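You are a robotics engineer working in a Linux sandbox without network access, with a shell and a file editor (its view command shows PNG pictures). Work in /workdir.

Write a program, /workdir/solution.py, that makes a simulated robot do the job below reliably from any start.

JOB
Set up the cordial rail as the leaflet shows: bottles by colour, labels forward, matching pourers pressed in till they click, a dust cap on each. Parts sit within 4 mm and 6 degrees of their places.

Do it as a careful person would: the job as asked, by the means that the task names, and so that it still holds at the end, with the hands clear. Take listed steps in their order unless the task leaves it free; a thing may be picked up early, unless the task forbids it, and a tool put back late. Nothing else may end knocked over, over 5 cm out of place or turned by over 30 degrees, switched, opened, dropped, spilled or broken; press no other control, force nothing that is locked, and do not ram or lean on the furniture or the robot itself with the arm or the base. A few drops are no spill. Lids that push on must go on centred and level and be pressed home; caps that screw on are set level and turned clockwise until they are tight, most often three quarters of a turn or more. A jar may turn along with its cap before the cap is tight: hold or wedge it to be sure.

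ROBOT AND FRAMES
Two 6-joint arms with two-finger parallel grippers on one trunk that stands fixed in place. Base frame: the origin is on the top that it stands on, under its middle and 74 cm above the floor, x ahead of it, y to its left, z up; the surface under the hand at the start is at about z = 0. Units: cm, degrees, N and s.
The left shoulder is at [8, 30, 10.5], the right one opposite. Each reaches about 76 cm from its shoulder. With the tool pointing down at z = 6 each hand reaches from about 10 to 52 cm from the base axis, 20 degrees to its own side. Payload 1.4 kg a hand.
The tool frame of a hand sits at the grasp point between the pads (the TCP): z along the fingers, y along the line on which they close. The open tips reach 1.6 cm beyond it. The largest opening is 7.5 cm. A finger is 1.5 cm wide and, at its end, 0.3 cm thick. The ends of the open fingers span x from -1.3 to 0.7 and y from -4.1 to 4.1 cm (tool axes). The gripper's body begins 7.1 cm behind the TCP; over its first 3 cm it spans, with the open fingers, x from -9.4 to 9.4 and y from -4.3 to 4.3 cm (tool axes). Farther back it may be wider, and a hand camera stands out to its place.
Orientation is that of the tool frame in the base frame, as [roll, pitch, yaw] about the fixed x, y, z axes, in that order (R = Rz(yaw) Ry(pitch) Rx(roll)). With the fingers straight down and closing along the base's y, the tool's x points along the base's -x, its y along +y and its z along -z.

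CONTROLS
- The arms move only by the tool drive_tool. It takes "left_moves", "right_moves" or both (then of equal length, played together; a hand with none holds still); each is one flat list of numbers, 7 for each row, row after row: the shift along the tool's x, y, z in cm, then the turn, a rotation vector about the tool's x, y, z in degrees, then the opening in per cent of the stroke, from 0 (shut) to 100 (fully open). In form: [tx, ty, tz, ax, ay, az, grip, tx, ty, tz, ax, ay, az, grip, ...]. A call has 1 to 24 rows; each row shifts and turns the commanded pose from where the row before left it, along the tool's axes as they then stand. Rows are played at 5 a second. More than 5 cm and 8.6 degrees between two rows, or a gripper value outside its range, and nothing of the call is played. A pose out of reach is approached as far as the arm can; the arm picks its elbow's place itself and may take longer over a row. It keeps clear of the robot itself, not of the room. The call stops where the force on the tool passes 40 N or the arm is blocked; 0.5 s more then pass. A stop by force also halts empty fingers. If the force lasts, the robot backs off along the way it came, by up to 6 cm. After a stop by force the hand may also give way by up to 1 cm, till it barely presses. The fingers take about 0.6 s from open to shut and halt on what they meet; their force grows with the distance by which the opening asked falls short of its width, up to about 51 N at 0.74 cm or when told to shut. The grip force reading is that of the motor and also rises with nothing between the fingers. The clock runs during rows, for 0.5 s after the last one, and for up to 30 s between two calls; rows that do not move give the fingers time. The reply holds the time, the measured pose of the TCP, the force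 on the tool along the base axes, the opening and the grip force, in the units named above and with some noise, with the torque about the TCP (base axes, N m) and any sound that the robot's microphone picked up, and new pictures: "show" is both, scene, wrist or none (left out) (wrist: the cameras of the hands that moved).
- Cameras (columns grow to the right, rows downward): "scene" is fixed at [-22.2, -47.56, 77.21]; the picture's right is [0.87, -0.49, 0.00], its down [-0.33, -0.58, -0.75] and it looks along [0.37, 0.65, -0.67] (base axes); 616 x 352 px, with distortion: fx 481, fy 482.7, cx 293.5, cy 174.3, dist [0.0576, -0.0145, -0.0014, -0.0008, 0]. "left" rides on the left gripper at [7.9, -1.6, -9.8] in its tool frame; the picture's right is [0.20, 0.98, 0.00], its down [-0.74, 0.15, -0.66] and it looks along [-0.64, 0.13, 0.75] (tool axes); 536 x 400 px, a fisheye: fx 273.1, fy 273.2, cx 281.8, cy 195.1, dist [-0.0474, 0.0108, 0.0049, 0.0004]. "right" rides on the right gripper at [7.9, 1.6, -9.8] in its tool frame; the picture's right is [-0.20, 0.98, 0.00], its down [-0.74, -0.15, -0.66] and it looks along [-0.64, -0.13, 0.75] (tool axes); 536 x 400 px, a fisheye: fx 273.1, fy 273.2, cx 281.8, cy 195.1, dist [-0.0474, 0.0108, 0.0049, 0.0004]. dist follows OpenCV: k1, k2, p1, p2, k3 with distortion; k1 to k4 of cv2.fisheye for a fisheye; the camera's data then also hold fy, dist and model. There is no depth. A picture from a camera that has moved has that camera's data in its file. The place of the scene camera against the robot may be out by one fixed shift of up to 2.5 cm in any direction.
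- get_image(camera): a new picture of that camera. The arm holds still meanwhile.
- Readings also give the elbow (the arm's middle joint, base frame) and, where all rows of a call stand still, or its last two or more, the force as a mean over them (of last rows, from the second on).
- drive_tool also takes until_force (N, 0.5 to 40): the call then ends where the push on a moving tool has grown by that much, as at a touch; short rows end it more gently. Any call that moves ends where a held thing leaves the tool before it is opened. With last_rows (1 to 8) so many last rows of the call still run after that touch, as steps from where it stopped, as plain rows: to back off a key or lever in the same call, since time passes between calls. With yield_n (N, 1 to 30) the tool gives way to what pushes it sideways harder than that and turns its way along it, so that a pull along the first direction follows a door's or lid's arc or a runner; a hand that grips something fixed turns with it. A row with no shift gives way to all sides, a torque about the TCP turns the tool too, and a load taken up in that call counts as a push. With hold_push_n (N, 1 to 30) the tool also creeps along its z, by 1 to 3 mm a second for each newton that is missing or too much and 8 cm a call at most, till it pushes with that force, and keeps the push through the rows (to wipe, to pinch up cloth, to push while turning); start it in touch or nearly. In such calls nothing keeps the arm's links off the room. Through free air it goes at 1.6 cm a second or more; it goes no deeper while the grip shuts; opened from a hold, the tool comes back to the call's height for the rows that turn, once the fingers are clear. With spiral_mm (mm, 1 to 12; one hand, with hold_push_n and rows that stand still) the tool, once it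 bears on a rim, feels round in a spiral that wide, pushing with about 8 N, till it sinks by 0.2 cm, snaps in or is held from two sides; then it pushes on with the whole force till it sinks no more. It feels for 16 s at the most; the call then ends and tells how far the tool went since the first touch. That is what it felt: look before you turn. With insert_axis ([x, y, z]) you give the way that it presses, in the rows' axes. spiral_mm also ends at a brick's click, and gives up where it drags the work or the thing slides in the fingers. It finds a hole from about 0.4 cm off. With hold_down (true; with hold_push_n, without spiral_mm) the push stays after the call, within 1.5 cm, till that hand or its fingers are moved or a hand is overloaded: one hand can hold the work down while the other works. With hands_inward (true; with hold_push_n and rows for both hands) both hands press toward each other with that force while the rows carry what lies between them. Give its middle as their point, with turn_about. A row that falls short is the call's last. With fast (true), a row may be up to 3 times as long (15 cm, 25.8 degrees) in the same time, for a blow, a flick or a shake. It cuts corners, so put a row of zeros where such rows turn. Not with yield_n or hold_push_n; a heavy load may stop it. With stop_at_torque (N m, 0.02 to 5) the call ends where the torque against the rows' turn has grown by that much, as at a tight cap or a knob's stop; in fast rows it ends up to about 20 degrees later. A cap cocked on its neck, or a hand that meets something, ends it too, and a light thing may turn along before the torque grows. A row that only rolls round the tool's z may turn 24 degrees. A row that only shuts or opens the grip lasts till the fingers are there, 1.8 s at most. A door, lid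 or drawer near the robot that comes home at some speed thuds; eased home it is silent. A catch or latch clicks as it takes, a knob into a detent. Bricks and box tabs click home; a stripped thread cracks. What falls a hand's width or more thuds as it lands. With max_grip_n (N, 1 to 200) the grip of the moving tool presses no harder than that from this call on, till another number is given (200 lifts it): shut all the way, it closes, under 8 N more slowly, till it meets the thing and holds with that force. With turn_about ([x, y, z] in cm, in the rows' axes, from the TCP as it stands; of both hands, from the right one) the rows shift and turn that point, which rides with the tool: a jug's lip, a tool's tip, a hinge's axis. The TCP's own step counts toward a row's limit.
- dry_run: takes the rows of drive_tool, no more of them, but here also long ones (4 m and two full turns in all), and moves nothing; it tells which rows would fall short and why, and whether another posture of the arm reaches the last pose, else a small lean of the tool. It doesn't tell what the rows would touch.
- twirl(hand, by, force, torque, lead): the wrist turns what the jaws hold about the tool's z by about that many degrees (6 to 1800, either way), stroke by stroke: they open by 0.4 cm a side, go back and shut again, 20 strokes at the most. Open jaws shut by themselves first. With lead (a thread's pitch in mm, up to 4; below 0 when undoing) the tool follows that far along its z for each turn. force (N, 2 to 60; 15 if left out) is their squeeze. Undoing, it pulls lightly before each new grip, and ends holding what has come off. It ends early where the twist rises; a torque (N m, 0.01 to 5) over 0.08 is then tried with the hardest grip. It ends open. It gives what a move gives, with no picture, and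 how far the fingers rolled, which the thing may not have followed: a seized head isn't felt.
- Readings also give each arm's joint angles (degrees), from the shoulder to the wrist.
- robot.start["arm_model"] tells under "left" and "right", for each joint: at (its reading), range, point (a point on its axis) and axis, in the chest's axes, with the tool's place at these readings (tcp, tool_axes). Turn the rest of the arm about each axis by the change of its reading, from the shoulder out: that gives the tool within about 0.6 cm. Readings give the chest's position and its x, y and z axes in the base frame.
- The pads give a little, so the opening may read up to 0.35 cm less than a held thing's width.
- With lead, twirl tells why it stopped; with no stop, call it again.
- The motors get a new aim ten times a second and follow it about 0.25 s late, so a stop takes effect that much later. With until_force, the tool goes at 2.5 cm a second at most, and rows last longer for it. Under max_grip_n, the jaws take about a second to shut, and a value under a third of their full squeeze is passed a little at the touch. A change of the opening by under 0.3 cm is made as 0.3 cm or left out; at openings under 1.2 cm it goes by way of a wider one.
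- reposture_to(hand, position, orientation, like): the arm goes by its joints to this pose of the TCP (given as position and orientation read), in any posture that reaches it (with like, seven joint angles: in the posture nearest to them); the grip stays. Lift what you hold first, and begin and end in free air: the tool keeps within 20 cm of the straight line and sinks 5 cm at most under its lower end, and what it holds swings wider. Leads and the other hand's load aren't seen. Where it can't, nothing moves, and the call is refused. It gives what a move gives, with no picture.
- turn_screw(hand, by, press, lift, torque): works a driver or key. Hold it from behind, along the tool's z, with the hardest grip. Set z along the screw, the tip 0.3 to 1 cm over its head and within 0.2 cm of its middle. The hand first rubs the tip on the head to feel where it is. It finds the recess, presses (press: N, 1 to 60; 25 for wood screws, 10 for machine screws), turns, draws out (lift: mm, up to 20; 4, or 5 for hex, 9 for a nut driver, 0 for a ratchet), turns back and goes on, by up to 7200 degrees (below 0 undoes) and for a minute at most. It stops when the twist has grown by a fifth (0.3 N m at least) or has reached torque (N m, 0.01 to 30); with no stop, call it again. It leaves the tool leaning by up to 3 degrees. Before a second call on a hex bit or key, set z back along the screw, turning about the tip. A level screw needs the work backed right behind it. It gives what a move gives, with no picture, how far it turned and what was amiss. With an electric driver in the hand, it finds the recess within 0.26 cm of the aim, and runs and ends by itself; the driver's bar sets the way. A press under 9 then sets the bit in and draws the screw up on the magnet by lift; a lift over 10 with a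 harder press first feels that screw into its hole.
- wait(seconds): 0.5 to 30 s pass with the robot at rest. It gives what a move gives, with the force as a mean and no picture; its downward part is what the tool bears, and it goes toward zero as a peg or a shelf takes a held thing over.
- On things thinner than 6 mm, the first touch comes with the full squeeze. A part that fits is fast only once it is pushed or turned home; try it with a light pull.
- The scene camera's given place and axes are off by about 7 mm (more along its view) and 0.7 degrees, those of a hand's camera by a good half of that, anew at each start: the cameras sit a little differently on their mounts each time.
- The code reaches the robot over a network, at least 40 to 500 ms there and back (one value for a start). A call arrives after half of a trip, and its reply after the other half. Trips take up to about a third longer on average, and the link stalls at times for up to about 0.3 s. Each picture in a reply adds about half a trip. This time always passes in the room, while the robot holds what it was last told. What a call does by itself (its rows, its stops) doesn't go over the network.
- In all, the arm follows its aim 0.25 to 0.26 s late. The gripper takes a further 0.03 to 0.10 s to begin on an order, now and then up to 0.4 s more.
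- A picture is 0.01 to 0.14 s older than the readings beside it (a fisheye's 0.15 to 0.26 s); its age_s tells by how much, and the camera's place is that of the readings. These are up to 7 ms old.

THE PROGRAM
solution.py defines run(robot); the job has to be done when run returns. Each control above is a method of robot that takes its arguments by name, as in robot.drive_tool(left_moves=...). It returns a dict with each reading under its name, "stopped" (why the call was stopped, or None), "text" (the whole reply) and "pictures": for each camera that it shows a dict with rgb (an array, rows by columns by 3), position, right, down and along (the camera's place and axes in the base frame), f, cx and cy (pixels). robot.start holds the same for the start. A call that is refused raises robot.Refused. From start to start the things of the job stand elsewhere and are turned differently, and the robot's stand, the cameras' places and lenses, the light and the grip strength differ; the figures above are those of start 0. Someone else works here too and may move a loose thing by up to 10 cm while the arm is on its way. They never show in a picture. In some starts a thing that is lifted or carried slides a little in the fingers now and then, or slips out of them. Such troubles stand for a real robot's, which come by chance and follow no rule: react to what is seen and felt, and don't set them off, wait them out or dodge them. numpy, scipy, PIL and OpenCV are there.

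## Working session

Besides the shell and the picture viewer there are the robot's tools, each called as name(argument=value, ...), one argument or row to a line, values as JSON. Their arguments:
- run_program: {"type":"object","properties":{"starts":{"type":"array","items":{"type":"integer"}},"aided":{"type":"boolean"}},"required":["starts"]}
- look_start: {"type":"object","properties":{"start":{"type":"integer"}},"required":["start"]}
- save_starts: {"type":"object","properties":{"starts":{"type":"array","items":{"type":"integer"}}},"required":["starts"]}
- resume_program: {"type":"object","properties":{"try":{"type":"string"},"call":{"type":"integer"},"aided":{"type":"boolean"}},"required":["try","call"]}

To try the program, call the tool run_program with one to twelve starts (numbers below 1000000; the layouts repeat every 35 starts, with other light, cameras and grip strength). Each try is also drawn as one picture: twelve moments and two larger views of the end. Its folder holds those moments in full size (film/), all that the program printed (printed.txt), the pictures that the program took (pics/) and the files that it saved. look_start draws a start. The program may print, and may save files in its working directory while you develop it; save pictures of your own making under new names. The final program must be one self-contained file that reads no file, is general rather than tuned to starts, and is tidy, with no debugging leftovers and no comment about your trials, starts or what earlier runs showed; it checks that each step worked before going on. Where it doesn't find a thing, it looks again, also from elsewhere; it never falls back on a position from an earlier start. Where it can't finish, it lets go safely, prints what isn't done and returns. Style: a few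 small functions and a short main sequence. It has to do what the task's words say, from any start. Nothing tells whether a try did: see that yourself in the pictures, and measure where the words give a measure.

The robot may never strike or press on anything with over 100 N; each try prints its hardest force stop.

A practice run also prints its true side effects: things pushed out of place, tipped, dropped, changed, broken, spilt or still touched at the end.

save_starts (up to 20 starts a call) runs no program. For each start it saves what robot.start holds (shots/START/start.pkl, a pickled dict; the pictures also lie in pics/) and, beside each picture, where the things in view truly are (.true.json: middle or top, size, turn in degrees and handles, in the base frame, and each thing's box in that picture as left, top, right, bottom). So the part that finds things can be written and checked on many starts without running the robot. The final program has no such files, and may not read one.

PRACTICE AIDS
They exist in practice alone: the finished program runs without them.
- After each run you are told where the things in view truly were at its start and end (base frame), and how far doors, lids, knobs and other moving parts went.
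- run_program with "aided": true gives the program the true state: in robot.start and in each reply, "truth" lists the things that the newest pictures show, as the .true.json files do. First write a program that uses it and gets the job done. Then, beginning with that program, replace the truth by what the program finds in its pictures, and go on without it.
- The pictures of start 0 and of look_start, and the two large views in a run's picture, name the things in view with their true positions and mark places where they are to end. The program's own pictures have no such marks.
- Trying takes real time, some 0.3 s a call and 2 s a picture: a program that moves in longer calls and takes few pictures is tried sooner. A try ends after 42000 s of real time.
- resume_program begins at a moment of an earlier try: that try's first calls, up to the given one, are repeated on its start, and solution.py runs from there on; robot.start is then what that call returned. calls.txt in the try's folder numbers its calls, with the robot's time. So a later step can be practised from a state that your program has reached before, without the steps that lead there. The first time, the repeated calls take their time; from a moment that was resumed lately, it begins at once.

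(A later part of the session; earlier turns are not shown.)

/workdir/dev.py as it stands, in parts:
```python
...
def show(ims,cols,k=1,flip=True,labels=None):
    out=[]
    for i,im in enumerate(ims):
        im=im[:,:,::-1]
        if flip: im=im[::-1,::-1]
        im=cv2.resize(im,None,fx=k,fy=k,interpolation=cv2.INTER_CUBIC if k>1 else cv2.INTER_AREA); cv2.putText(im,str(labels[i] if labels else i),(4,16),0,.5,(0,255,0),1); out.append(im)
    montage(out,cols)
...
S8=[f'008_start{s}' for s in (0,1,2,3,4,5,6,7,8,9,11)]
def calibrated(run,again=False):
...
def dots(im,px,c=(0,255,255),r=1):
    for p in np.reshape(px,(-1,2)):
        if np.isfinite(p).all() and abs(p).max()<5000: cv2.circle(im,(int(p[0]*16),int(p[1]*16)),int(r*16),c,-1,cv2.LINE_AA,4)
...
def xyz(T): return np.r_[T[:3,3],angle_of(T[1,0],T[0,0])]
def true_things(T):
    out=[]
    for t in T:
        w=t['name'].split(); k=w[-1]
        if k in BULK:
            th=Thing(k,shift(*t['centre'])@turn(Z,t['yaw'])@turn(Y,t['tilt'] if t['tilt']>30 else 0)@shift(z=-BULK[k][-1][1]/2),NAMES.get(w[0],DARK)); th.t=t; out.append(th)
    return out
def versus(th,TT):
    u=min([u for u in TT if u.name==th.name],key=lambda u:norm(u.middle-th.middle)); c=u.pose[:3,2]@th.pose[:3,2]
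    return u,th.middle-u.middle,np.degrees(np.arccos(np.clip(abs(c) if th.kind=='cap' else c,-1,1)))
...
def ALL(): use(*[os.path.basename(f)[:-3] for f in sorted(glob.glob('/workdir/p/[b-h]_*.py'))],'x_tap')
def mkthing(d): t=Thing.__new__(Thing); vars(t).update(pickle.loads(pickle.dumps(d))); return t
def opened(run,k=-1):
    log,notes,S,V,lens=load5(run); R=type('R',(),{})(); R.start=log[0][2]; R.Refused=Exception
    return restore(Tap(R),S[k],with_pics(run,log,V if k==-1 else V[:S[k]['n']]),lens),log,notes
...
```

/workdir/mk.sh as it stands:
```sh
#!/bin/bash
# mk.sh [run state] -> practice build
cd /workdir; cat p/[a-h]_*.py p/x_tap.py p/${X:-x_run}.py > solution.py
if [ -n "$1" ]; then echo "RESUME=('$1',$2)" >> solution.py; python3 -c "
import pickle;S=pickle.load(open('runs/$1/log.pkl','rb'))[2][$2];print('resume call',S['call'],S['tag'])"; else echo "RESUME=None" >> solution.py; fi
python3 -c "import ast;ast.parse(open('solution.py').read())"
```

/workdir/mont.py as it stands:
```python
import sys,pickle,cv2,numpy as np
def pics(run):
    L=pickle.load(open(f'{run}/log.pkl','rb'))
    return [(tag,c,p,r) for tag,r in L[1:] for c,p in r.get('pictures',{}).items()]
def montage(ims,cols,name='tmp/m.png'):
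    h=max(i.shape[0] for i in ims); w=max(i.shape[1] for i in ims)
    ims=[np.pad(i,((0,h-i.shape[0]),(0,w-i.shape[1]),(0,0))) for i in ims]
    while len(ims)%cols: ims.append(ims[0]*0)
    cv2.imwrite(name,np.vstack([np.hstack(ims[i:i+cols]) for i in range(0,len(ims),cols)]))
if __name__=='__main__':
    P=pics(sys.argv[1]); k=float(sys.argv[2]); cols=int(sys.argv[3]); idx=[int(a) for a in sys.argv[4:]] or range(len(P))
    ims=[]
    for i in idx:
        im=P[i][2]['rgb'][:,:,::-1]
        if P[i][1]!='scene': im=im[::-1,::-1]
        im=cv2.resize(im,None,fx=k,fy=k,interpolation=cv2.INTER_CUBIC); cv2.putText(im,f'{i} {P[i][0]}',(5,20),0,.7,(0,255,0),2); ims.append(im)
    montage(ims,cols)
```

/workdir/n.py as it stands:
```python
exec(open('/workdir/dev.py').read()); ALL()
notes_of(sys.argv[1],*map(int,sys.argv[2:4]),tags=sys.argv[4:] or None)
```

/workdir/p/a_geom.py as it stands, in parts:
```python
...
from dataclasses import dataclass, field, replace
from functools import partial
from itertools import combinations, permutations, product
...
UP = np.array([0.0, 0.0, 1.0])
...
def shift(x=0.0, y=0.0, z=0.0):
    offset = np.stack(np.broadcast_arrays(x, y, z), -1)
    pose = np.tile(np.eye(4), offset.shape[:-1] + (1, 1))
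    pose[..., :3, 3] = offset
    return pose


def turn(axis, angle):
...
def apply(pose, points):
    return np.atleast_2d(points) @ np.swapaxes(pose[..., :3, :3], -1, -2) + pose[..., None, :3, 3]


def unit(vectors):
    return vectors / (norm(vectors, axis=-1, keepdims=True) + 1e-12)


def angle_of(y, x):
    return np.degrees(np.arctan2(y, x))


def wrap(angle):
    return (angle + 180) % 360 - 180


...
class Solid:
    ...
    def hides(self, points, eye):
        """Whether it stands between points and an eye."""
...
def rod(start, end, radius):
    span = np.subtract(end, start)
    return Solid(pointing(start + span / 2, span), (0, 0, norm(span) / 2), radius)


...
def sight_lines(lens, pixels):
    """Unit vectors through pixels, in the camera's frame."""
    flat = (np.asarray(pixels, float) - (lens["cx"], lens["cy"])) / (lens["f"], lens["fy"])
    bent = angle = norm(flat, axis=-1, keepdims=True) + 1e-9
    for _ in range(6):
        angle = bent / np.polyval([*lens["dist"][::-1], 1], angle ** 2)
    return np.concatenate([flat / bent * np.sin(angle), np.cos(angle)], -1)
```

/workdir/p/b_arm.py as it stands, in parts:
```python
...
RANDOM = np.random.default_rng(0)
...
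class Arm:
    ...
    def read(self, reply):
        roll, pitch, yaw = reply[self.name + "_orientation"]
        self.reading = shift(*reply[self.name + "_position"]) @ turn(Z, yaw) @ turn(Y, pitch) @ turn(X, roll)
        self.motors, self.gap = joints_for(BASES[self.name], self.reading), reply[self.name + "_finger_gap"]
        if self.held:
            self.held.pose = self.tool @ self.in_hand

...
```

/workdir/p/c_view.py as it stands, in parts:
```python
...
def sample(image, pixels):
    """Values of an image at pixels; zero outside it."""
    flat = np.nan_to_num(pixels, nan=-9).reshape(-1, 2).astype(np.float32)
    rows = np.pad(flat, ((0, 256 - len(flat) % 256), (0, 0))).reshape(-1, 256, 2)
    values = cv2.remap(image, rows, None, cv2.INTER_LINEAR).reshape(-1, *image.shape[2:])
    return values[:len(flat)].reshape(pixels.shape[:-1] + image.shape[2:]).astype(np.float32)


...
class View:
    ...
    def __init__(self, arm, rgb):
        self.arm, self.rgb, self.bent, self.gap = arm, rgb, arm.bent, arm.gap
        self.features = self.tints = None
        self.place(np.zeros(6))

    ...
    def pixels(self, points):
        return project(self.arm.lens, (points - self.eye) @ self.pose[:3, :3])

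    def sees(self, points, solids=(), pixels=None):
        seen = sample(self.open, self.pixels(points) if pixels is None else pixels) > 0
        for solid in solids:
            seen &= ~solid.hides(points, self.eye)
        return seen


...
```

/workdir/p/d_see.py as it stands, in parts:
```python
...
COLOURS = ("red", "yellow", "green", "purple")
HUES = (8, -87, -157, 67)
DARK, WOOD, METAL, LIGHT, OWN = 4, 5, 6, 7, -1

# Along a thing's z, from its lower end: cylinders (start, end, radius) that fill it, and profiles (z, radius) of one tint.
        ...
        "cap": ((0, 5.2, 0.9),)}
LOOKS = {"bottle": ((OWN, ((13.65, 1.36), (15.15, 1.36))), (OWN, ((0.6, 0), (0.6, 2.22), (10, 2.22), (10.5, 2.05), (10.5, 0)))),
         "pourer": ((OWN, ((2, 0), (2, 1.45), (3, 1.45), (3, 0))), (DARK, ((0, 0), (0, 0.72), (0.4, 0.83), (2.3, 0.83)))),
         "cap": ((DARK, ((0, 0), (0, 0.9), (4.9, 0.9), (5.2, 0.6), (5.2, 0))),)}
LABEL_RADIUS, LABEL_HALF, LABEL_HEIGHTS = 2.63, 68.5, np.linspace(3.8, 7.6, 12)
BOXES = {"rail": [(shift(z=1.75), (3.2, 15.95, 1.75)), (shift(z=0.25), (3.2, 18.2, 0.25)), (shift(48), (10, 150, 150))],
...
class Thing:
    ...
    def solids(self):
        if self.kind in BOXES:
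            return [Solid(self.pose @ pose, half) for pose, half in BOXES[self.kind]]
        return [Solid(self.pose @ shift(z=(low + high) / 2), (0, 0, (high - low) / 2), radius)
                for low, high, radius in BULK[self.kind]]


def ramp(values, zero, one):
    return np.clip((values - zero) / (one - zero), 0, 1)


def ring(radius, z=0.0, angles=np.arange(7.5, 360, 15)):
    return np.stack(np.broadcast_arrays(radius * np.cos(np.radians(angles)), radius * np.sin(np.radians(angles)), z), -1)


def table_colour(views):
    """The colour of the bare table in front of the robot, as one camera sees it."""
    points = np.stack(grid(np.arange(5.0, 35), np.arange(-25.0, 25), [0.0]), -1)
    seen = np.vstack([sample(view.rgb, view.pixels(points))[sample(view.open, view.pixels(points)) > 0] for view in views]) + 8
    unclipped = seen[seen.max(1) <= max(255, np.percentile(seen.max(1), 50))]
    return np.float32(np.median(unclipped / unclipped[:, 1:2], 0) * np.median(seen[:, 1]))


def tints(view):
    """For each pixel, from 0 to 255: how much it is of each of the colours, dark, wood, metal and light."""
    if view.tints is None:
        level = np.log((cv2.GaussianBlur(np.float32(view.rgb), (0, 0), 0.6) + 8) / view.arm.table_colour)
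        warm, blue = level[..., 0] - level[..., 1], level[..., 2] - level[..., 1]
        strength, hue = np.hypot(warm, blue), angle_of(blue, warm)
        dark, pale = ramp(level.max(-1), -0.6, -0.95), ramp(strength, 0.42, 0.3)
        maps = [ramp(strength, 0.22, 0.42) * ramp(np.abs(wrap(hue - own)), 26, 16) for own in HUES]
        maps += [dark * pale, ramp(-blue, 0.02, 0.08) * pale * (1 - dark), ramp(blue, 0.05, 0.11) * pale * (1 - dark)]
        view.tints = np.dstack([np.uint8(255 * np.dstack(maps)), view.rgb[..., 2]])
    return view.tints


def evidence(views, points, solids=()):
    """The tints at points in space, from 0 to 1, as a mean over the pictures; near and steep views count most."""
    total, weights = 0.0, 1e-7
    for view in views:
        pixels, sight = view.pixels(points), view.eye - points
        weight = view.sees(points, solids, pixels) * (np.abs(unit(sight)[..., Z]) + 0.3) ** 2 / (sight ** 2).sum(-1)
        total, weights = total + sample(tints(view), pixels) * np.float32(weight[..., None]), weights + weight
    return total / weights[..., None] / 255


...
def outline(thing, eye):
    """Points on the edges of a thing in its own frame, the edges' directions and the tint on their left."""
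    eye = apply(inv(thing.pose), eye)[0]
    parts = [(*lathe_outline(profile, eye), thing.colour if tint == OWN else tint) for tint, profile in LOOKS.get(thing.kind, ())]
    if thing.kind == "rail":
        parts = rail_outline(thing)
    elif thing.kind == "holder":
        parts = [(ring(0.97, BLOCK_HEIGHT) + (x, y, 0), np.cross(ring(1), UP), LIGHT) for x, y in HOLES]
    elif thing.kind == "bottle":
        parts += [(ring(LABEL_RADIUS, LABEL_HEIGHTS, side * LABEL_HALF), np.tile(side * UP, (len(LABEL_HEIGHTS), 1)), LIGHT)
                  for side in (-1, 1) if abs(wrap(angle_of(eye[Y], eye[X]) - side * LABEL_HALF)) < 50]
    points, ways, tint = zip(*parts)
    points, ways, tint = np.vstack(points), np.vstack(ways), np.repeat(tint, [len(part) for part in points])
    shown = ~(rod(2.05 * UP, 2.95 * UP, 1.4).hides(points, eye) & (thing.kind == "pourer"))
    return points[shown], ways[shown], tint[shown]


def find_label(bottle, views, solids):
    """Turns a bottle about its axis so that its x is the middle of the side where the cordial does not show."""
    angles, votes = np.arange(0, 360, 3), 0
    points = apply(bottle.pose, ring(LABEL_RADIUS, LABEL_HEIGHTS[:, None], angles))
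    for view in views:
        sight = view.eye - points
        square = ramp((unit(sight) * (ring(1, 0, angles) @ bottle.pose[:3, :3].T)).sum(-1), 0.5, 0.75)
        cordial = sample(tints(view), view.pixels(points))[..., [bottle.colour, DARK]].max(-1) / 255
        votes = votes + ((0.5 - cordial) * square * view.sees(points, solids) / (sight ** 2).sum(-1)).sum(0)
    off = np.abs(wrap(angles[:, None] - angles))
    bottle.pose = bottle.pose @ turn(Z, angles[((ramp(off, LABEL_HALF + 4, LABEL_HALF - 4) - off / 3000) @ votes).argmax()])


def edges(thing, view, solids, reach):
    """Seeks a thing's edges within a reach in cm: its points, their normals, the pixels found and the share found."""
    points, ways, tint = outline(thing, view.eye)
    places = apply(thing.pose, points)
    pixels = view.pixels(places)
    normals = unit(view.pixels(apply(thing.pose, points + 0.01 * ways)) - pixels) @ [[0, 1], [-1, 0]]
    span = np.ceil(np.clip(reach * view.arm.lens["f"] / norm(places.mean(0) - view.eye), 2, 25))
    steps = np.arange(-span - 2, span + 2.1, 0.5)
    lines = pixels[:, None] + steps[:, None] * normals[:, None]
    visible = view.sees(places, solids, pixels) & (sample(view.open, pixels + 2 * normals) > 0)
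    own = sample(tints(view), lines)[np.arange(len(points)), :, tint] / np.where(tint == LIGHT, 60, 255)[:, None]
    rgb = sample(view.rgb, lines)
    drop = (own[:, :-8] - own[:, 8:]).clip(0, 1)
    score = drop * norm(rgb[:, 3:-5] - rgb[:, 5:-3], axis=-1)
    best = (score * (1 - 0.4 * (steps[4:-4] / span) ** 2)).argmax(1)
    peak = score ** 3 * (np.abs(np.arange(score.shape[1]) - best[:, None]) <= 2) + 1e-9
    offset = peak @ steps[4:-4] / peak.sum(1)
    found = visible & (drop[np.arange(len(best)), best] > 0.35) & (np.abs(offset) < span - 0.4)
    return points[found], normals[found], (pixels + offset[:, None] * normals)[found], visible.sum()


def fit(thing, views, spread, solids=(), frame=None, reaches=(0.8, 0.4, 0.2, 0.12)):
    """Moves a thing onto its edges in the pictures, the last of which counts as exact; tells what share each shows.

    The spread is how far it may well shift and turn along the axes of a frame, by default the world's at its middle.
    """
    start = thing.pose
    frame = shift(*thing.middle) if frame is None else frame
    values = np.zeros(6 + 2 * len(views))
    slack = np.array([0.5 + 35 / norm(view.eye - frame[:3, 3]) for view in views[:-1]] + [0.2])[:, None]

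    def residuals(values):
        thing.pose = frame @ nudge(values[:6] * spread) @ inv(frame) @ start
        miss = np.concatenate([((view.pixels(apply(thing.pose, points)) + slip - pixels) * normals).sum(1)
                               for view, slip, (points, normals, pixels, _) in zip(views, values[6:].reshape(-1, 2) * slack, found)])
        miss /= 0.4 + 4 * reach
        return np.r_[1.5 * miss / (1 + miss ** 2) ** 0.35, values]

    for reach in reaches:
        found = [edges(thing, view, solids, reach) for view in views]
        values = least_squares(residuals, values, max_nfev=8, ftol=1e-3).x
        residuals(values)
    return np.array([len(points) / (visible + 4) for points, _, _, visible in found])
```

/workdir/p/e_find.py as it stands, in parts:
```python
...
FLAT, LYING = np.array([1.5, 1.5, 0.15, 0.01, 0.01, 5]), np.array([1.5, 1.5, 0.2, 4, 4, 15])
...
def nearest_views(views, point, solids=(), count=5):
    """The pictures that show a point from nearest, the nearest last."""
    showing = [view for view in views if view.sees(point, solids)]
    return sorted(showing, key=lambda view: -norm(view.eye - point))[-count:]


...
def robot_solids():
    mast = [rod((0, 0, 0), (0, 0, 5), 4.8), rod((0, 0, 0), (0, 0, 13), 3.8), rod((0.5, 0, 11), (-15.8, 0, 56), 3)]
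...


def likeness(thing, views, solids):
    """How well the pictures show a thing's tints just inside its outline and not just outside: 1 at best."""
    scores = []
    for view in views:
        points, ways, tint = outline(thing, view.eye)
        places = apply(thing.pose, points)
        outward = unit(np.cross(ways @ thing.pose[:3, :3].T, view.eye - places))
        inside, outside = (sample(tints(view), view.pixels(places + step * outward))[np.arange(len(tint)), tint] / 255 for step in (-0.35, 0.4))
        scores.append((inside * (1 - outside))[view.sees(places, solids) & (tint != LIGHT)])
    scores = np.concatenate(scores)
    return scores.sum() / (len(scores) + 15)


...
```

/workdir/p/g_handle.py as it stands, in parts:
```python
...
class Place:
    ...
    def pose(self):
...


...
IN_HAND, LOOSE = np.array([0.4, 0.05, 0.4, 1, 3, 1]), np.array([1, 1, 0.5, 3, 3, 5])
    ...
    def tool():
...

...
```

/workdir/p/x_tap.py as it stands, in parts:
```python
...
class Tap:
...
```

```bash
cd /workdir && OMP_NUM_THREADS=1 python3 n.py 012_start2 0 300 | cut -c1-170; cat > tmp/a.py <<'E'
exec(open('/workdir/dev.py').read()); ALL()
B,log,notes=opened('012_start2')
M={}
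for c,tag,d,vi,a in notes:
    if d and d['kind']=='rail': print(vi,xyz(d['pose']))
    if vi in (34,44,45):
        im=M.setdefault(vi,cv2.resize(B.views[vi].rgb,None,fx=1.6,fy=1.6,interpolation=cv2.INTER_CUBIC)); t=mkthing(d); v=B.views[vi]
        dots(im,(v.pixels(apply(t.pose,outline(t,v.eye)[0]))+.5)*1.6-.5,r=.7)
show([M[34],M[44]],2)
E
OMP_NUM_THREADS=1 python3 tmp/a.py
```

```text
0 state  0 stock 29 31
4 refit yellow bottle v30 [0.3  0.39 0.52 0.66 0.74] 0.7134697 | true [22.6, 11.3, 8.3] t0 y-112 err [-0.19  0.19  0.55] tilt 0.0
8 refit yellow bottle v31 [0.39 0.62 0.67 0.74 0.74] 0.71804726 | true [22.6, 11.3, 8.3] t0 y-112 err [-0.23  0.16  0.53] tilt 0.0
17 gripped yellow bottle 5.17
20 held yellow bottle v32 [0.75] 0.6396037 | true [22.6, 10.9, 12.6] t1 y-112 err [-0.24 -0.01  0.71] tilt 0.4
20 state  1 picked 64 32
22 held yellow bottle v33 [0.67] 0.61007404 | true [36.1, 9.0, 12.9] t2 y-90 err [-0.27  0.03  0.41] tilt 0.7
22 refit rail v33 [0.53 0.62 0.44 0.71 0.77] 0.03706267
29 held yellow bottle v34 [0.71] 0.584361 | true [36.0, 9.5, 12.3] t1 y-92 err [-0.08  0.11  0.56] tilt 1.1
29 refit rail v34 [0.77 0.68 0.66 0.33 0.84] 0.04737255
43 down yellow bottle v35 [-0.07 -0.13  3.09] [ 0.34 -0.73  0.93 -1.63  0.6  -0.28] | true [36.1, 9.2, 11.6] t1 y-91 err [-0.22  0.18  0.41] tilt 0.3
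44 step  [-0.08 -0.09 -0.28] [ 0.31 -0.82  0.56 -0.87  0.52 -0.31]
45 step  [-0.08 -0.07 -0.22] [ 0.29 -0.98  0.81 -1.05  0.51 -0.33]
46 step  [-0.08 -0.1  -0.09] [ 0.31 -1.13  1.11 -1.38  0.53 -0.31]
47 step  [-0.08 -0.09 -0.32] [ 0.29 -1.27  0.99 -1.09  0.49 -0.31]
48 step  [-0.11 -0.1  -0.14] [ 0.27 -1.26  1.28 -1.53  0.48 -0.33]
49 step  [-0.11 -0.08 -0.54] [ 0.28 -1.42  0.93 -0.89  0.56 -0.31]
50 step  [-0.12 -0.09 -0.27] [ 0.28 -1.43  1.23 -1.54  0.56 -0.31]
51 step  [-0.13 -0.13 -0.37] [ 0.29 -1.38  1.23 -1.32  0.56 -0.29]
52 step  [-0.08 -0.03 -0.2 ] [ 0.28 -1.35  1.48 -1.3   0.59 -0.28]
53 step  [-0.14 -0.11  0.07] [ 0.27 -0.63  1.04 -0.86  0.57 -0.29]
54 step  [-0.15 -0.11  0.24] [ 0.28  0.93  1.24 -1.54  0.65 -0.26]
55 held yellow bottle v36 [0.7] 0.53773546 | true [36.0, 9.2, 8.8] t1 y-91 err [-0.12  0.25  0.39] tilt 1.9
55 refit rail v36 [0.72 0.79 0.53 0.82 0.85] 0.211123
55 down yellow bottle [0.27 0.21 0.33] [ 0.28  0.93  1.24 -1.54  0.65 -0.26]
58 refit yellow bottle v37 [0.71] 0.62988126 | true [36.2, 9.1, 8.8] t0 y-91 err [-0.33  0.24  0.32] tilt 2.6
60 refit yellow bottle v38 [0.53 0.77] 0.6556467 | true [36.2, 9.1, 8.8] t0 y-91 err [-0.13  0.34  0.43] tilt 1.6
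60 state  2 put 112 34
66 refit purple bottle v39 [0.44 0.33 0.58 0.69 0.56] 0.42478296 | true [34.2, 34.7, 8.3] t0 y32 err [0.11 0.13 0.29] tilt 0.0
68 refit purple bottle v40 [0.28 0.59 0.73 0.52 0.39] 0.30739963 | true [34.2, 34.7, 8.3] t0 y32 err [0.08 0.03 0.3 ] tilt 0.0
76 gripped purple bottle 5.21
79 held purple bottle v41 [0.47] 0.34701374 | true [33.7, 34.5, 12.5] t3 y32 err [0.47 0.47 0.44] tilt 2.1
79 state  3 picked 135 35
82 held purple bottle v42 [0.58] 0.35757834 | true [35.4, -6.4, 13.6] t4 y-85 err [ 0.41 -1.09  0.7 ] tilt 7.1
82 refit rail v42 [0.46 0.43 0.55 0.15 0.55] 0.0023529413
87 held purple bottle v43 [0.53] 0.35599706 | true [35.4, -6.5, 12.2] t11 y-89 err [ 0.5  -1.18  0.57] tilt 0.7
87 refit rail v43 [0.14 0.06 0.16 0.13 0.31] 0.0
98 down purple bottle v44 [ 0.46 -0.42  3.35] [0.17 0.99 1.97 1.44 1.05 0.07] | true [35.9, -6.8, 11.7] t10 y-90 err [ 0.27 -1.22  0.53] tilt 1.3
99 step  [0.03 0.05 0.3 ] [0.2  0.42 0.52 0.41 0.91 0.16]
100 step  [0.08 0.   0.56] [0.19 1.15 0.66 0.38 0.91 0.15]
101 step  [ 0.39 -0.51  0.7 ] [0.24 1.28 1.52 0.81 0.72 0.17]
102 held purple bottle v45 [0.54] 0.36152074 | true [36.1, -7.2, 11.6] t10 y-91 err [ 0.4  -1.23  0.55] tilt 2.3
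102 refit rail v45 [0.41 0.26 0.32 0.1  0.42] 0.0
102 down purple bottle [ 0.95 -0.84  3.38] [0.24 1.28 1.52 0.81 0.72 0.17]
102 state  4 end 165 37
33 [35.82  5.19  0.02 -0.23]
34 [35.93  5.22  0.16 -0.24]
36 [35.79  5.19  0.12 -0.28]
42 [35.92  5.14  0.03 -0.44]
43 [35.97  5.08  0.14 -0.37]
45 [36.    4.98  0.04 -0.79]
```

View /workdir/tmp/m.png

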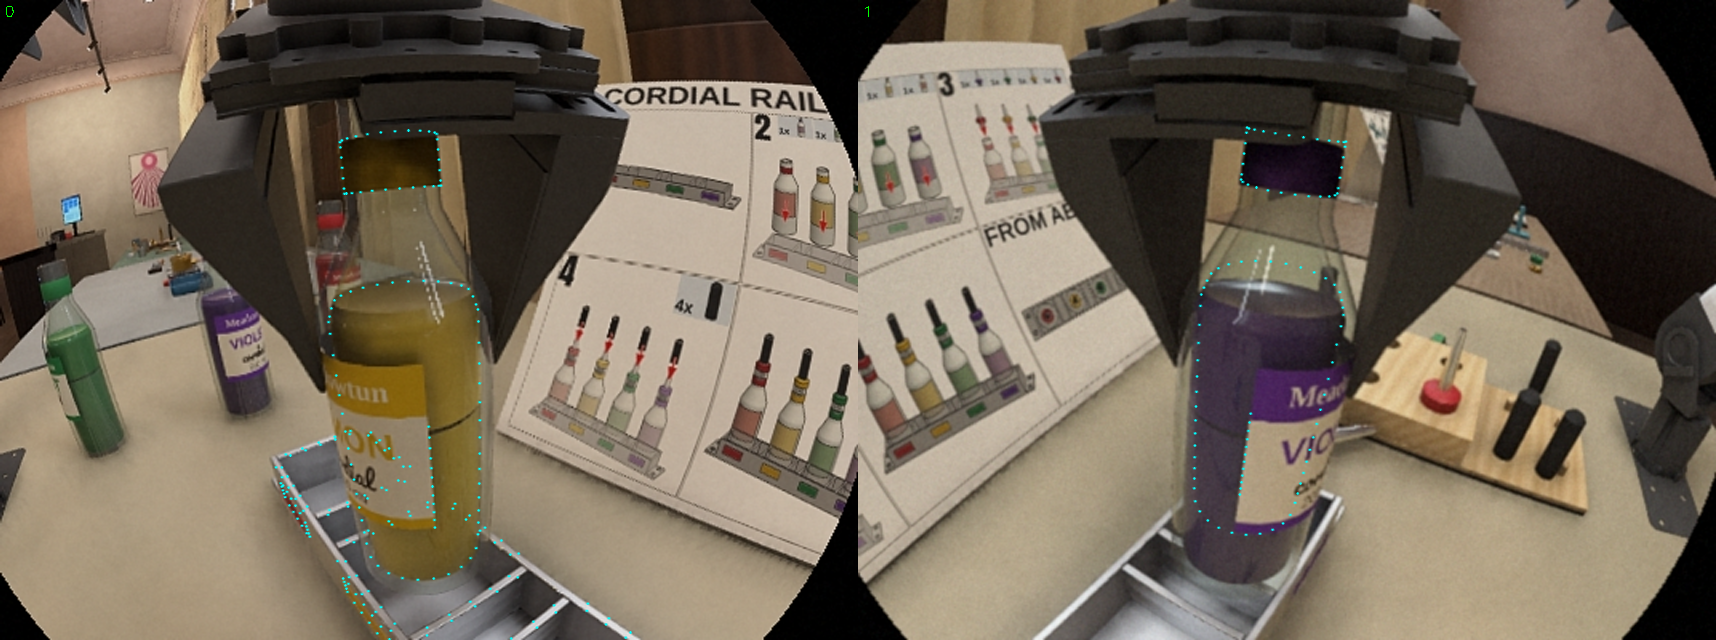

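```bash
cd /workdir && cat > tmp/cols.py <<'E'
exec(open('dev.py').read()); ALL(); TAP=Tap.__new__(Tap); TAP.log=[(0,0,{})]; TAP.notes=[]
D={}; 
def add(k,v,P,S=()):
    ok=v.sees(P,S); c=sample(cv2.GaussianBlur(v.rgb,(0,0),.6),v.pixels(P))[ok]
    if len(c): l=np.log((c+8)/v.arm.table_colour); D.setdefault(k,[]).append(np.c_[l[:,0]-l[:,1],l[:,2]-l[:,1],l.max(1)])
def bottle(t,v,S):
    e=apply(inv(t.pose),v.eye)[0]; f=angle_of(e[1],e[0]); A=f+np.array([-35,0,35])
    add(('band',t.colour),v,apply(t.pose,ring(1.36,14.6,A)),S)
    add(('liq',t.colour),v,apply(t.pose,np.vstack([ring(2.2,1.6,A),ring(1,10.6,A)])),S)
    A=f+np.array([-60,-30,0,30,60]); A=A[abs(wrap(A))>105]
    if len(A): add(('liq',t.colour),v,apply(t.pose,ring(2.2,6,A)),S)
for run in S8:
    arms,V,T=calibrated(run); TT=true_things(T)
    for a in arms: a.table_colour=table_colour([v for v in V if v.arm is a])
    for t in TT:
        if t.kind!='bottle': continue
        S=[s for u in TT if u is not t for s in u.solids()]+robot_solids(); vs=nearest_views(V,t.middle,S,5); t.pose=t.pose@turn(Z,-90); fit(t,vs,FLAT*(.3,.3,1,1,1,.01),S)
        for v in vs[-3:]: bottle(t,v,S)
    for v in V[::3]:
        P=v.eye+sight_lines(v.arm.lens,RANDOM.uniform((0,0),(536,260),(60,2)))@v.pose[:3,:3].T*30; add(('bg',4),v,P)
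for run in ('011_start2','012_start2'):
    B,log,notes=opened(run)
    for c,tag,d,vi,a in notes:
        if vi is not None and d['kind']=='bottle' and vi not in (46,47): t=mkthing(d); t.pose=t.pose if run[:3]=='012' else t.pose@turn(Z,xyz(inv(t.pose)@B.views[vi].tool)[3]); bottle(t,B.views[vi],())
D={k:np.vstack(v) for k,v in D.items()}; pickle.dump(D,open('tmp/cols.pkl','wb'))
C=[(255,0,0),(200,160,0),(0,160,0),(160,0,220),(120,120,120)]; M=[]
for part in ('band','liq'):
    im=np.full((900,800,3),255,np.uint8); px=lambda d:np.c_[400+d[:,0]*230,400-d[:,1]*230]
    for r in (.2,.4,1): cv2.circle(im,(400,400),int(230*r),(200,200,200))
    dots(im,px(D['bg',4]),C[4],.5)
    for c in range(4): dots(im,px(D[part,c]),C[c],.8); d=D[part,c]; print(part,c,np.percentile(wrap(angle_of(d[:,1],d[:,0])-HUES[c])+HUES[c],(3,15,50,85,97)).round(),np.percentile(np.hypot(d[:,0],d[:,1]),(3,15,50,85)),np.percentile(d[:,2],(3,50,97)))
    M.append(im)
show(M,2,1,False)
E
OMP_NUM_THREADS=1 python3 tmp/cols.py
```

```text
band 0 [1. 3. 5. 7. 9.] [0.76 0.85 1.   1.16] [-0.77 -0.34 -0.19]
band 1 [-84. -83. -82. -80. -79.] [0.53 0.91 1.21 1.36] [-0.87 -0.14  0.03]
band 2 [-159. -156. -153. -148. -144.] [0.35 0.47 0.82 0.91] [-0.96 -0.53 -0.27]
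band 3 [61. 62. 64. 67. 71.] [0.58 0.83 0.94 1.  ] [-0.9 -0.4 -0.2]
liq 0 [-41. -16.  -1.  11.  24.] [0.1  0.18 0.32 0.53] [-0.87 -0.59 -0.32]
liq 1 [-91. -87. -82. -78. -70.] [0.1  0.26 0.48 0.7 ] [-0.7  -0.33  0.11]
liq 2 [-167. -156. -144. -117.  -89.] [0.04 0.09 0.34 0.6 ] [-1.07 -0.43 -0.16]
liq 3 [-42.  42.  71.  79.  96.] [0.03 0.07 0.23 0.51] [-1.06 -0.59 -0.08]
```

View /workdir/tmp/m.png

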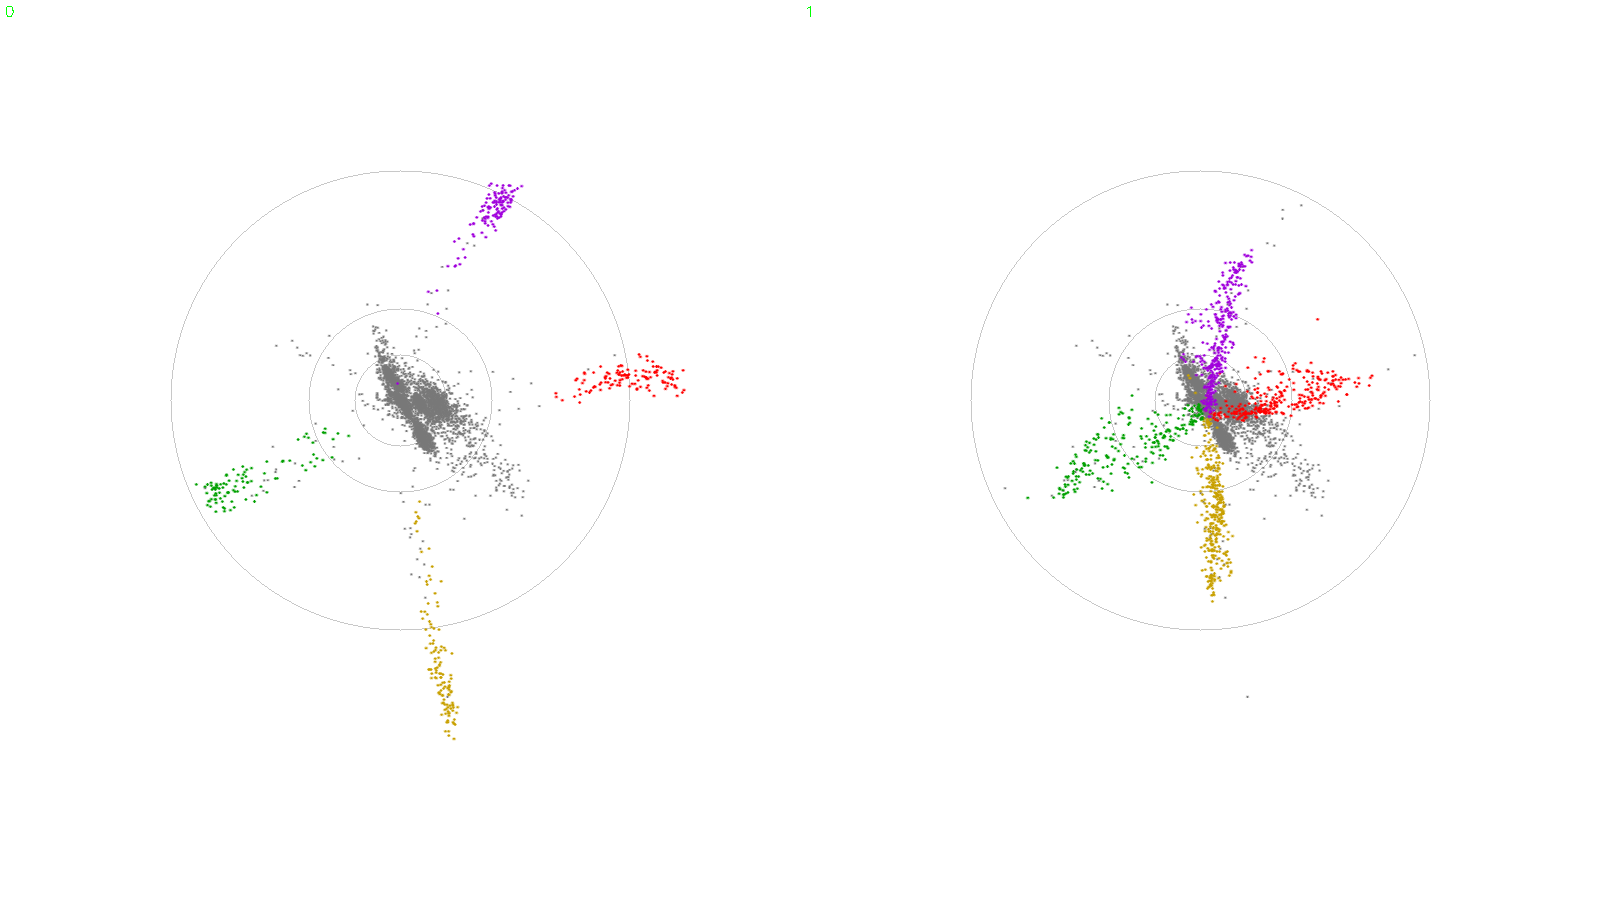

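```bash
cd /workdir && python3 - <<'E'
s=open('p/d_see.py').read()
s=s.replace('''HUES = (8, -87, -157, 67)
DARK, WOOD, METAL, LIGHT, OWN = 4, 5, 6, 7, -1
''','''HUES = (6, -84, -154, 68)
PAINT, DARK, WOOD, METAL, LIGHT, CORDIAL = 0, 4, 5, 6, 7, 8
CONTRASTS = np.array([255] * 7 + [60] + [22] * 4)
''')
s=s.replace('((OWN, ((13.65, 1.36), (15.15, 1.36))), (OWN, ((0.6, 0), (0.6, 2.22), (10, 2.22), (10.5, 2.05), (10.5, 0))))','((PAINT, ((13.95, 1.36), (15.45, 1.36))), (CORDIAL, ((0.8, 0), (0.8, 2.22), (10.3, 2.22), (10.8, 2.05), (10.8, 0))))').replace('((OWN,','((PAINT,')
s=s.replace("thing.colour if tint == OWN else tint)","tint if tint == DARK else tint + thing.colour)")
s=s.replace("np.linspace(3.8, 7.6, 12)","np.linspace(4, 7.8, 12)")
a=s.index('def tints('); b=s.index('def evidence(')
s=s[:a]+'''@lru_cache(maxsize=48)
def tints(view):
    """For each pixel, from 0 to 255: how much it is like each paint, dark, wood, metal, light and each cordial."""
    light = np.log((cv2.GaussianBlur(np.float32(view.rgb), (0, 0), 0.6) + 8) / view.arm.table_colour)
    warm, blue = light[..., 0] - light[..., 1], light[..., 2] - light[..., 1]
    strength, hue, brightest = np.hypot(warm, blue), angle_of(blue, warm), light.max(-1)
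    dark, pale = ramp(brightest, -0.6, -0.95), ramp(strength, 0.42, 0.3)
    maps = [ramp(strength, 0.22, 0.42) * ramp(np.abs(wrap(hue - own)), 26, 16) for own in HUES]
    maps += [dark * pale, ramp(-blue, 0.02, 0.08) * pale * (1 - dark), ramp(blue, 0.05, 0.11) * pale * (1 - dark), view.rgb[..., 2] / 255]
    maps += [ramp(strength * np.cos(np.radians(hue - own)) - 0.25 * brightest, -0.5, 1.6) for own in HUES]
    return np.dstack([np.uint8(255 * one) for one in maps])


'''+s[b:]
s=s.replace('''    shown = ~(rod(2.05 * UP, 2.95 * UP, 1.4).hides(points, eye) & (thing.kind == "pourer"))
''','''    under_collar = (thing.kind == "pourer") & rod(2.15 * UP, 2.85 * UP, 1.35).hides(points, eye)
    under_label = (tint >= CORDIAL) & (np.abs(angle_of(points[:, Y], points[:, X])) < LABEL_HALF + 38) & (np.abs(points[:, Z] - 5.7) < 3.8)
    shown = ~under_collar & ~under_label
''')
a=s.index('def find_label('); b=s.index('def fit(')
s=s[:a]+'''def find_label(bottle, views, solids):
    """Turns a bottle about its axis so that its x is the middle of the side where a coloured stripe tops pale paper."""
    angles, votes = np.arange(0, 360, 3), 0
    points = apply(bottle.pose, ring(LABEL_RADIUS, np.r_[8.5, 8.9, 9.3, LABEL_HEIGHTS][:, None], angles))
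    for view in views:
        sight = view.eye - points[0]
        square = ramp((unit(sight @ bottle.pose[:3, :2]) * ring(1, 0, angles)[:, :2]).sum(-1), 0.4, 0.7)
        coloured = sample(tints(view), view.pixels(points))[..., CORDIAL + bottle.colour]
        striped = ramp(coloured[:3].max(0) - np.median(coloured[3:], 0), 25, 50) - 0.5
        votes = votes + striped * square * view.sees(points[[0, 10]], solids).all(0) / (sight ** 2).sum(-1)
    off = np.abs(wrap(angles[:, None] - angles))
    scores = (ramp(off, LABEL_HALF + 4, LABEL_HALF - 4) - off / 3000) @ votes
    bottle.pose = bottle.pose @ turn(Z, angles[(scores - off[0] * np.abs(votes).max() / 50).argmax()])


def edges(thing, view, solids, reach):
    """Seeks a thing's edges within a reach in cm: its points, their normals, the pixels found and how many were in sight."""
    points, ways, tint = outline(thing, view.eye)
    places = apply(thing.pose, points)
    pixels = view.pixels(places)
    along = unit(view.pixels(apply(thing.pose, points + 0.01 * ways)) - pixels)
    normals = along @ [[0, 1], [-1, 0]]
    span = np.ceil(np.clip(reach * view.arm.lens["f"] / norm(places.mean(0) - view.eye), 2, 25))
    steps = np.arange(-span - 2, span + 2.1, 0.5)
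    lines = pixels[:, None] + steps[:, None] * normals[:, None] + np.multiply.outer((-1, 0, 1), along[:, None])
    visible = view.sees(places, solids, pixels) & (sample(view.open, pixels + 2 * normals) > 0)
    own = sample(tints(view), lines).mean(0)[np.arange(len(points)), :, tint] / CONTRASTS[tint, None]
    rgb, steps, drop = sample(view.rgb, lines).mean(0), steps[4:-4], (own[:, :-8] - own[:, 8:]).clip(0, 1)
    change = norm(rgb[:, 3:-5] - rgb[:, 5:-3], axis=-1)
    score = (change == cv2.dilate(change, np.ones((1, 3)))) * drop * change / (change + 8)
    best = (score * (1 - 0.5 * np.abs(steps) / span)).argmax(1)
    peak = change ** 4 * (np.abs(np.arange(len(steps)) - best[:, None]) <= 2) + 1e-9
    offset = peak @ steps / peak.sum(1)
    found = visible & (score[np.arange(len(best)), best] > 0.22) & (np.abs(steps[best]) < span)
    return points[found], normals[found], (pixels + offset[:, None] * normals)[found], visible.sum()


'''+s[b:]
open('p/d_see.py','w').write(s)
s=open('p/e_find.py').read().replace("[np.arange(len(tint)), tint] / 255","[np.arange(len(tint)), tint % CORDIAL] / 255"); open('p/e_find.py','w').write(s)
s=open('p/a_geom.py').read().replace("import partial","import lru_cache, partial"); open('p/a_geom.py','w').write(s)
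s=open('p/c_view.py').read().replace("self.features = self.tints = None","self.features = None"); open('p/c_view.py','w').write(s)
E
cat > tmp/dims.py <<'E'
exec(open('dev.py').read()); ALL(); TAP=Tap.__new__(Tap); TAP.log=[(0,0,{})]; TAP.notes=[]
R={}
def resid(t,v,S,tag):
    p,n,px,_=edges(t,v,S,.25); P=apply(t.pose,p); e=((px-v.pixels(P))*n).sum(1); d=norm(P-v.eye,axis=1); r=np.hypot(p[:,0],p[:,1])
    dz=((v.pixels(apply(t.pose,p+.01*UP))-v.pixels(P))*n).sum(1)*100; rad=p*(1,1,0)/r[:,None]; dr=((v.pixels(apply(t.pose,p+.01*rad))-v.pixels(P))*n).sum(1)*100
    zs={round(z,3) for _,pr in LOOKS[t.kind] for z,_ in pr}
    for i in range(len(p)):
        k=('ring',round(p[i,2],2)) if round(p[i,2],3) in zs else ('side',round(r[i],1))
        R.setdefault((tag,t.kind)+k,[]).append(e[i]*d[i]/273)
E=[]
for run in S8[:6]:
    arms,V,T=calibrated(run); TT=true_things(T)
    for a in arms: a.table_colour=table_colour([v for v in V if v.arm is a])
    for t in TT:
        if t.kind!='bottle': continue
        S=[s for u in TT if u is not t for s in u.solids()]+robot_solids(); vs=nearest_views(V,t.middle,S,6); t.pose=t.pose@turn(Z,RANDOM.uniform(0,360))
        fit(t,vs,FLAT,S); find_label(t,vs,S); y0=wrap(xyz(t.pose)[3]-t.t['yaw']+90); sh=fit(t,vs,FLAT,S); e=apply(inv(t.pose),vs[-1].eye)[0]
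        E.append([*(t.middle-t.t['centre']),y0,wrap(xyz(t.pose)[3]-t.t['yaw']+90),angle_of(e[1],e[0]),sh[-1]])
        for v in vs[-2:]: resid(t,v,S,'far')
E=np.array(E); print(E[:,:3].mean(0),E[:,:3].std(0)); print(E[:,3:6].T.round().astype(int)); print(E[:,6])
B,log,notes=opened('012_start2')
for c,tag,d,vi,a in notes:
    if vi is not None and d['kind']=='bottle':
        t=mkthing(d); v=B.views[vi]; S=B.fixtures['rail'].solids()
        if vi<42: t.pose=t.pose@shift(z=-.3)
        else: t.pose=v.tool@ih
        find_label(t,[v],S); sh=fit(t,[v],LOOSE,S); ih=inv(v.tool)@t.pose; u,e,an=versus(t,true_things(v.truth)); resid(t,v,S,'near')
        print(vi,sh,e,round(np.degrees(np.arccos(t.pose[2,2])),1),u.t['tilt'],round(wrap(xyz(t.pose)[3]-u.t['yaw']+90),1))
for k in sorted(R): print(*k,len(R[k]),np.percentile(R[k],(25,50,75)))
E
OMP_NUM_THREADS=1 python3 tmp/dims.py
```

```text
[-0.29 -0.05 -0.1 ] [0.19 0.15 0.25]
[[  -8   -4    7   60   23   28  -14   -5   -5    1    2   -3   -7   -6  -11   -5   -6   -6   35   -7   -7   72    5    5]
 [  -3    2    4   60   23    9  -14   -2   -1   -1   -1   -1   -2   -2   -2   -1   -1   -1   16   -7   -1   71    0    0]
 [-122  179  173  162  178 -179 -162 -102 -101  -10   36 -105  -85  -81  -45  -65 -103   51 -146 -123  -60  158   69   38]]
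[0.54 0.71 0.82 0.8  0.83 0.77 0.57 0.76 0.75 0.75 0.74 0.85 0.88 0.74 0.8  0.87 0.61 0.69 0.86 0.49 0.91 0.78 0.85 0.8 ]
30 [0.88] [-0.33  0.13  0.33] 1.1 0 -0.4
31 [0.92] [-0.4   0.09  0.27] 1.2 0 -0.7
32 [0.88] [-0.2  -0.02  0.41] 0.1 1 -0.0
33 [0.89] [-0.23 -0.    0.12] 0.6 2 -0.4
34 [0.88] [-0.15 -0.04  0.3 ] 0.9 1 0.3
35 [0.89] [-0.28  0.03  0.14] 1.8 1 -0.0
36 [0.85] [-0.07  0.3   0.1 ] 2.2 1 -0.3
37 [0.85] [-0.29  0.28  0.02] 2.8 0 -0.8
38 [0.89] [-0.12  0.36  0.17] 2.5 0 -0.1
39 [0.89] [-0.   0.   0.1] 1.0 0 -0.2
40 [0.89] [-0.02 -0.07  0.03] 0.5 0 0.1
41 [0.86] [-0.02 -0.02  0.11] 3.1 3 -0.6
42 [0.8] [-0.31  0.15  0.27] 1.6 4 -1.7
43 [0.83] [-0.08  0.02  0.28] 9.5 11 -0.2
44 [0.83] [-0.28 -0.    0.2 ] 8.7 10 -0.5
45 [0.79] [-0.11 -0.11  0.12] 9.6 10 0.1
far bottle ring 0.8 381 [-0.07  0.02  0.08]
far bottle ring 10.3 166 [-0.05  0.01  0.09]
far bottle ring 10.8 352 [-0.06  0.    0.05]
far bottle ring 13.95 425 [-0.03  0.    0.03]
far bottle ring 15.45 308 [-0.04 -0.01  0.05]
far bottle side 1.4 322 [-0.04  0.02  0.06]
far bottle side 2.1 85 [-0.05  0.01  0.06]
far bottle side 2.2 673 [-0.1  -0.03  0.05]
far bottle side 2.6 259 [-0.03 -0.    0.05]
near bottle ring 0.8 130 [-0.01  0.01  0.03]
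near bottle ring 10.3 13 [-0.03 -0.01  0.02]
near bottle ring 10.8 170 [-0.02  0.03  0.09]
near bottle ring 13.95 178 [-0.01  0.    0.01]
near bottle ring 15.45 26 [-0.05 -0.02 -0.01]
near bottle side 1.4 85 [-0.    0.01  0.02]
near bottle side 2.1 21 [-0.02  0.01  0.03]
near bottle side 2.2 231 [-0.03 -0.01  0.  ]
near bottle side 2.6 166 [-0.01  0.    0.01]
```

```bash
cd /workdir && ./mk.sh 010_start2 0; cat > tmp/a.py <<'E'
exec(open('/workdir/dev.py').read()); ALL()
B,log,notes=opened('012_start2')
M=[]
for vi in (30,33,36,42):
    t=Thing('rail',shift(36,5,0),tags=(0,1,2,3)); v=B.views[vi]; S=[s for u in true_things(v.truth) for s in u.solids()]
    print(fit(t,[v],(.3,.3,.2,.3,.3,.3),S,reaches=(.5,.3,.15,.1)),xyz(t.pose))
    im=cv2.resize(v.rgb[:170,60:480],None,fx=2.1,fy=2.1,interpolation=cv2.INTER_CUBIC); P=apply(t.pose,outline(t,v.eye)[0])
    dots(im,(v.pixels(P[v.sees(P,S)])-(60,0)+.5)*2.1-.5,r=.8); dots(im,(edges(t,v,S,.12)[2]-(60,0)+.5)*2.1-.5,(255,0,0),r=.6); M.append(im)
show(M,2)
E
OMP_NUM_THREADS=1 python3 tmp/a.py
```

```text
resume call 74 stock
[0.87] [35.93  5.27  0.1  -0.04]
[0.73] [35.77  5.21  0.04 -0.06]
[0.84] [35.75  5.2   0.12 -0.13]
[0.63] [35.79  4.84  0.09  0.24]
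```

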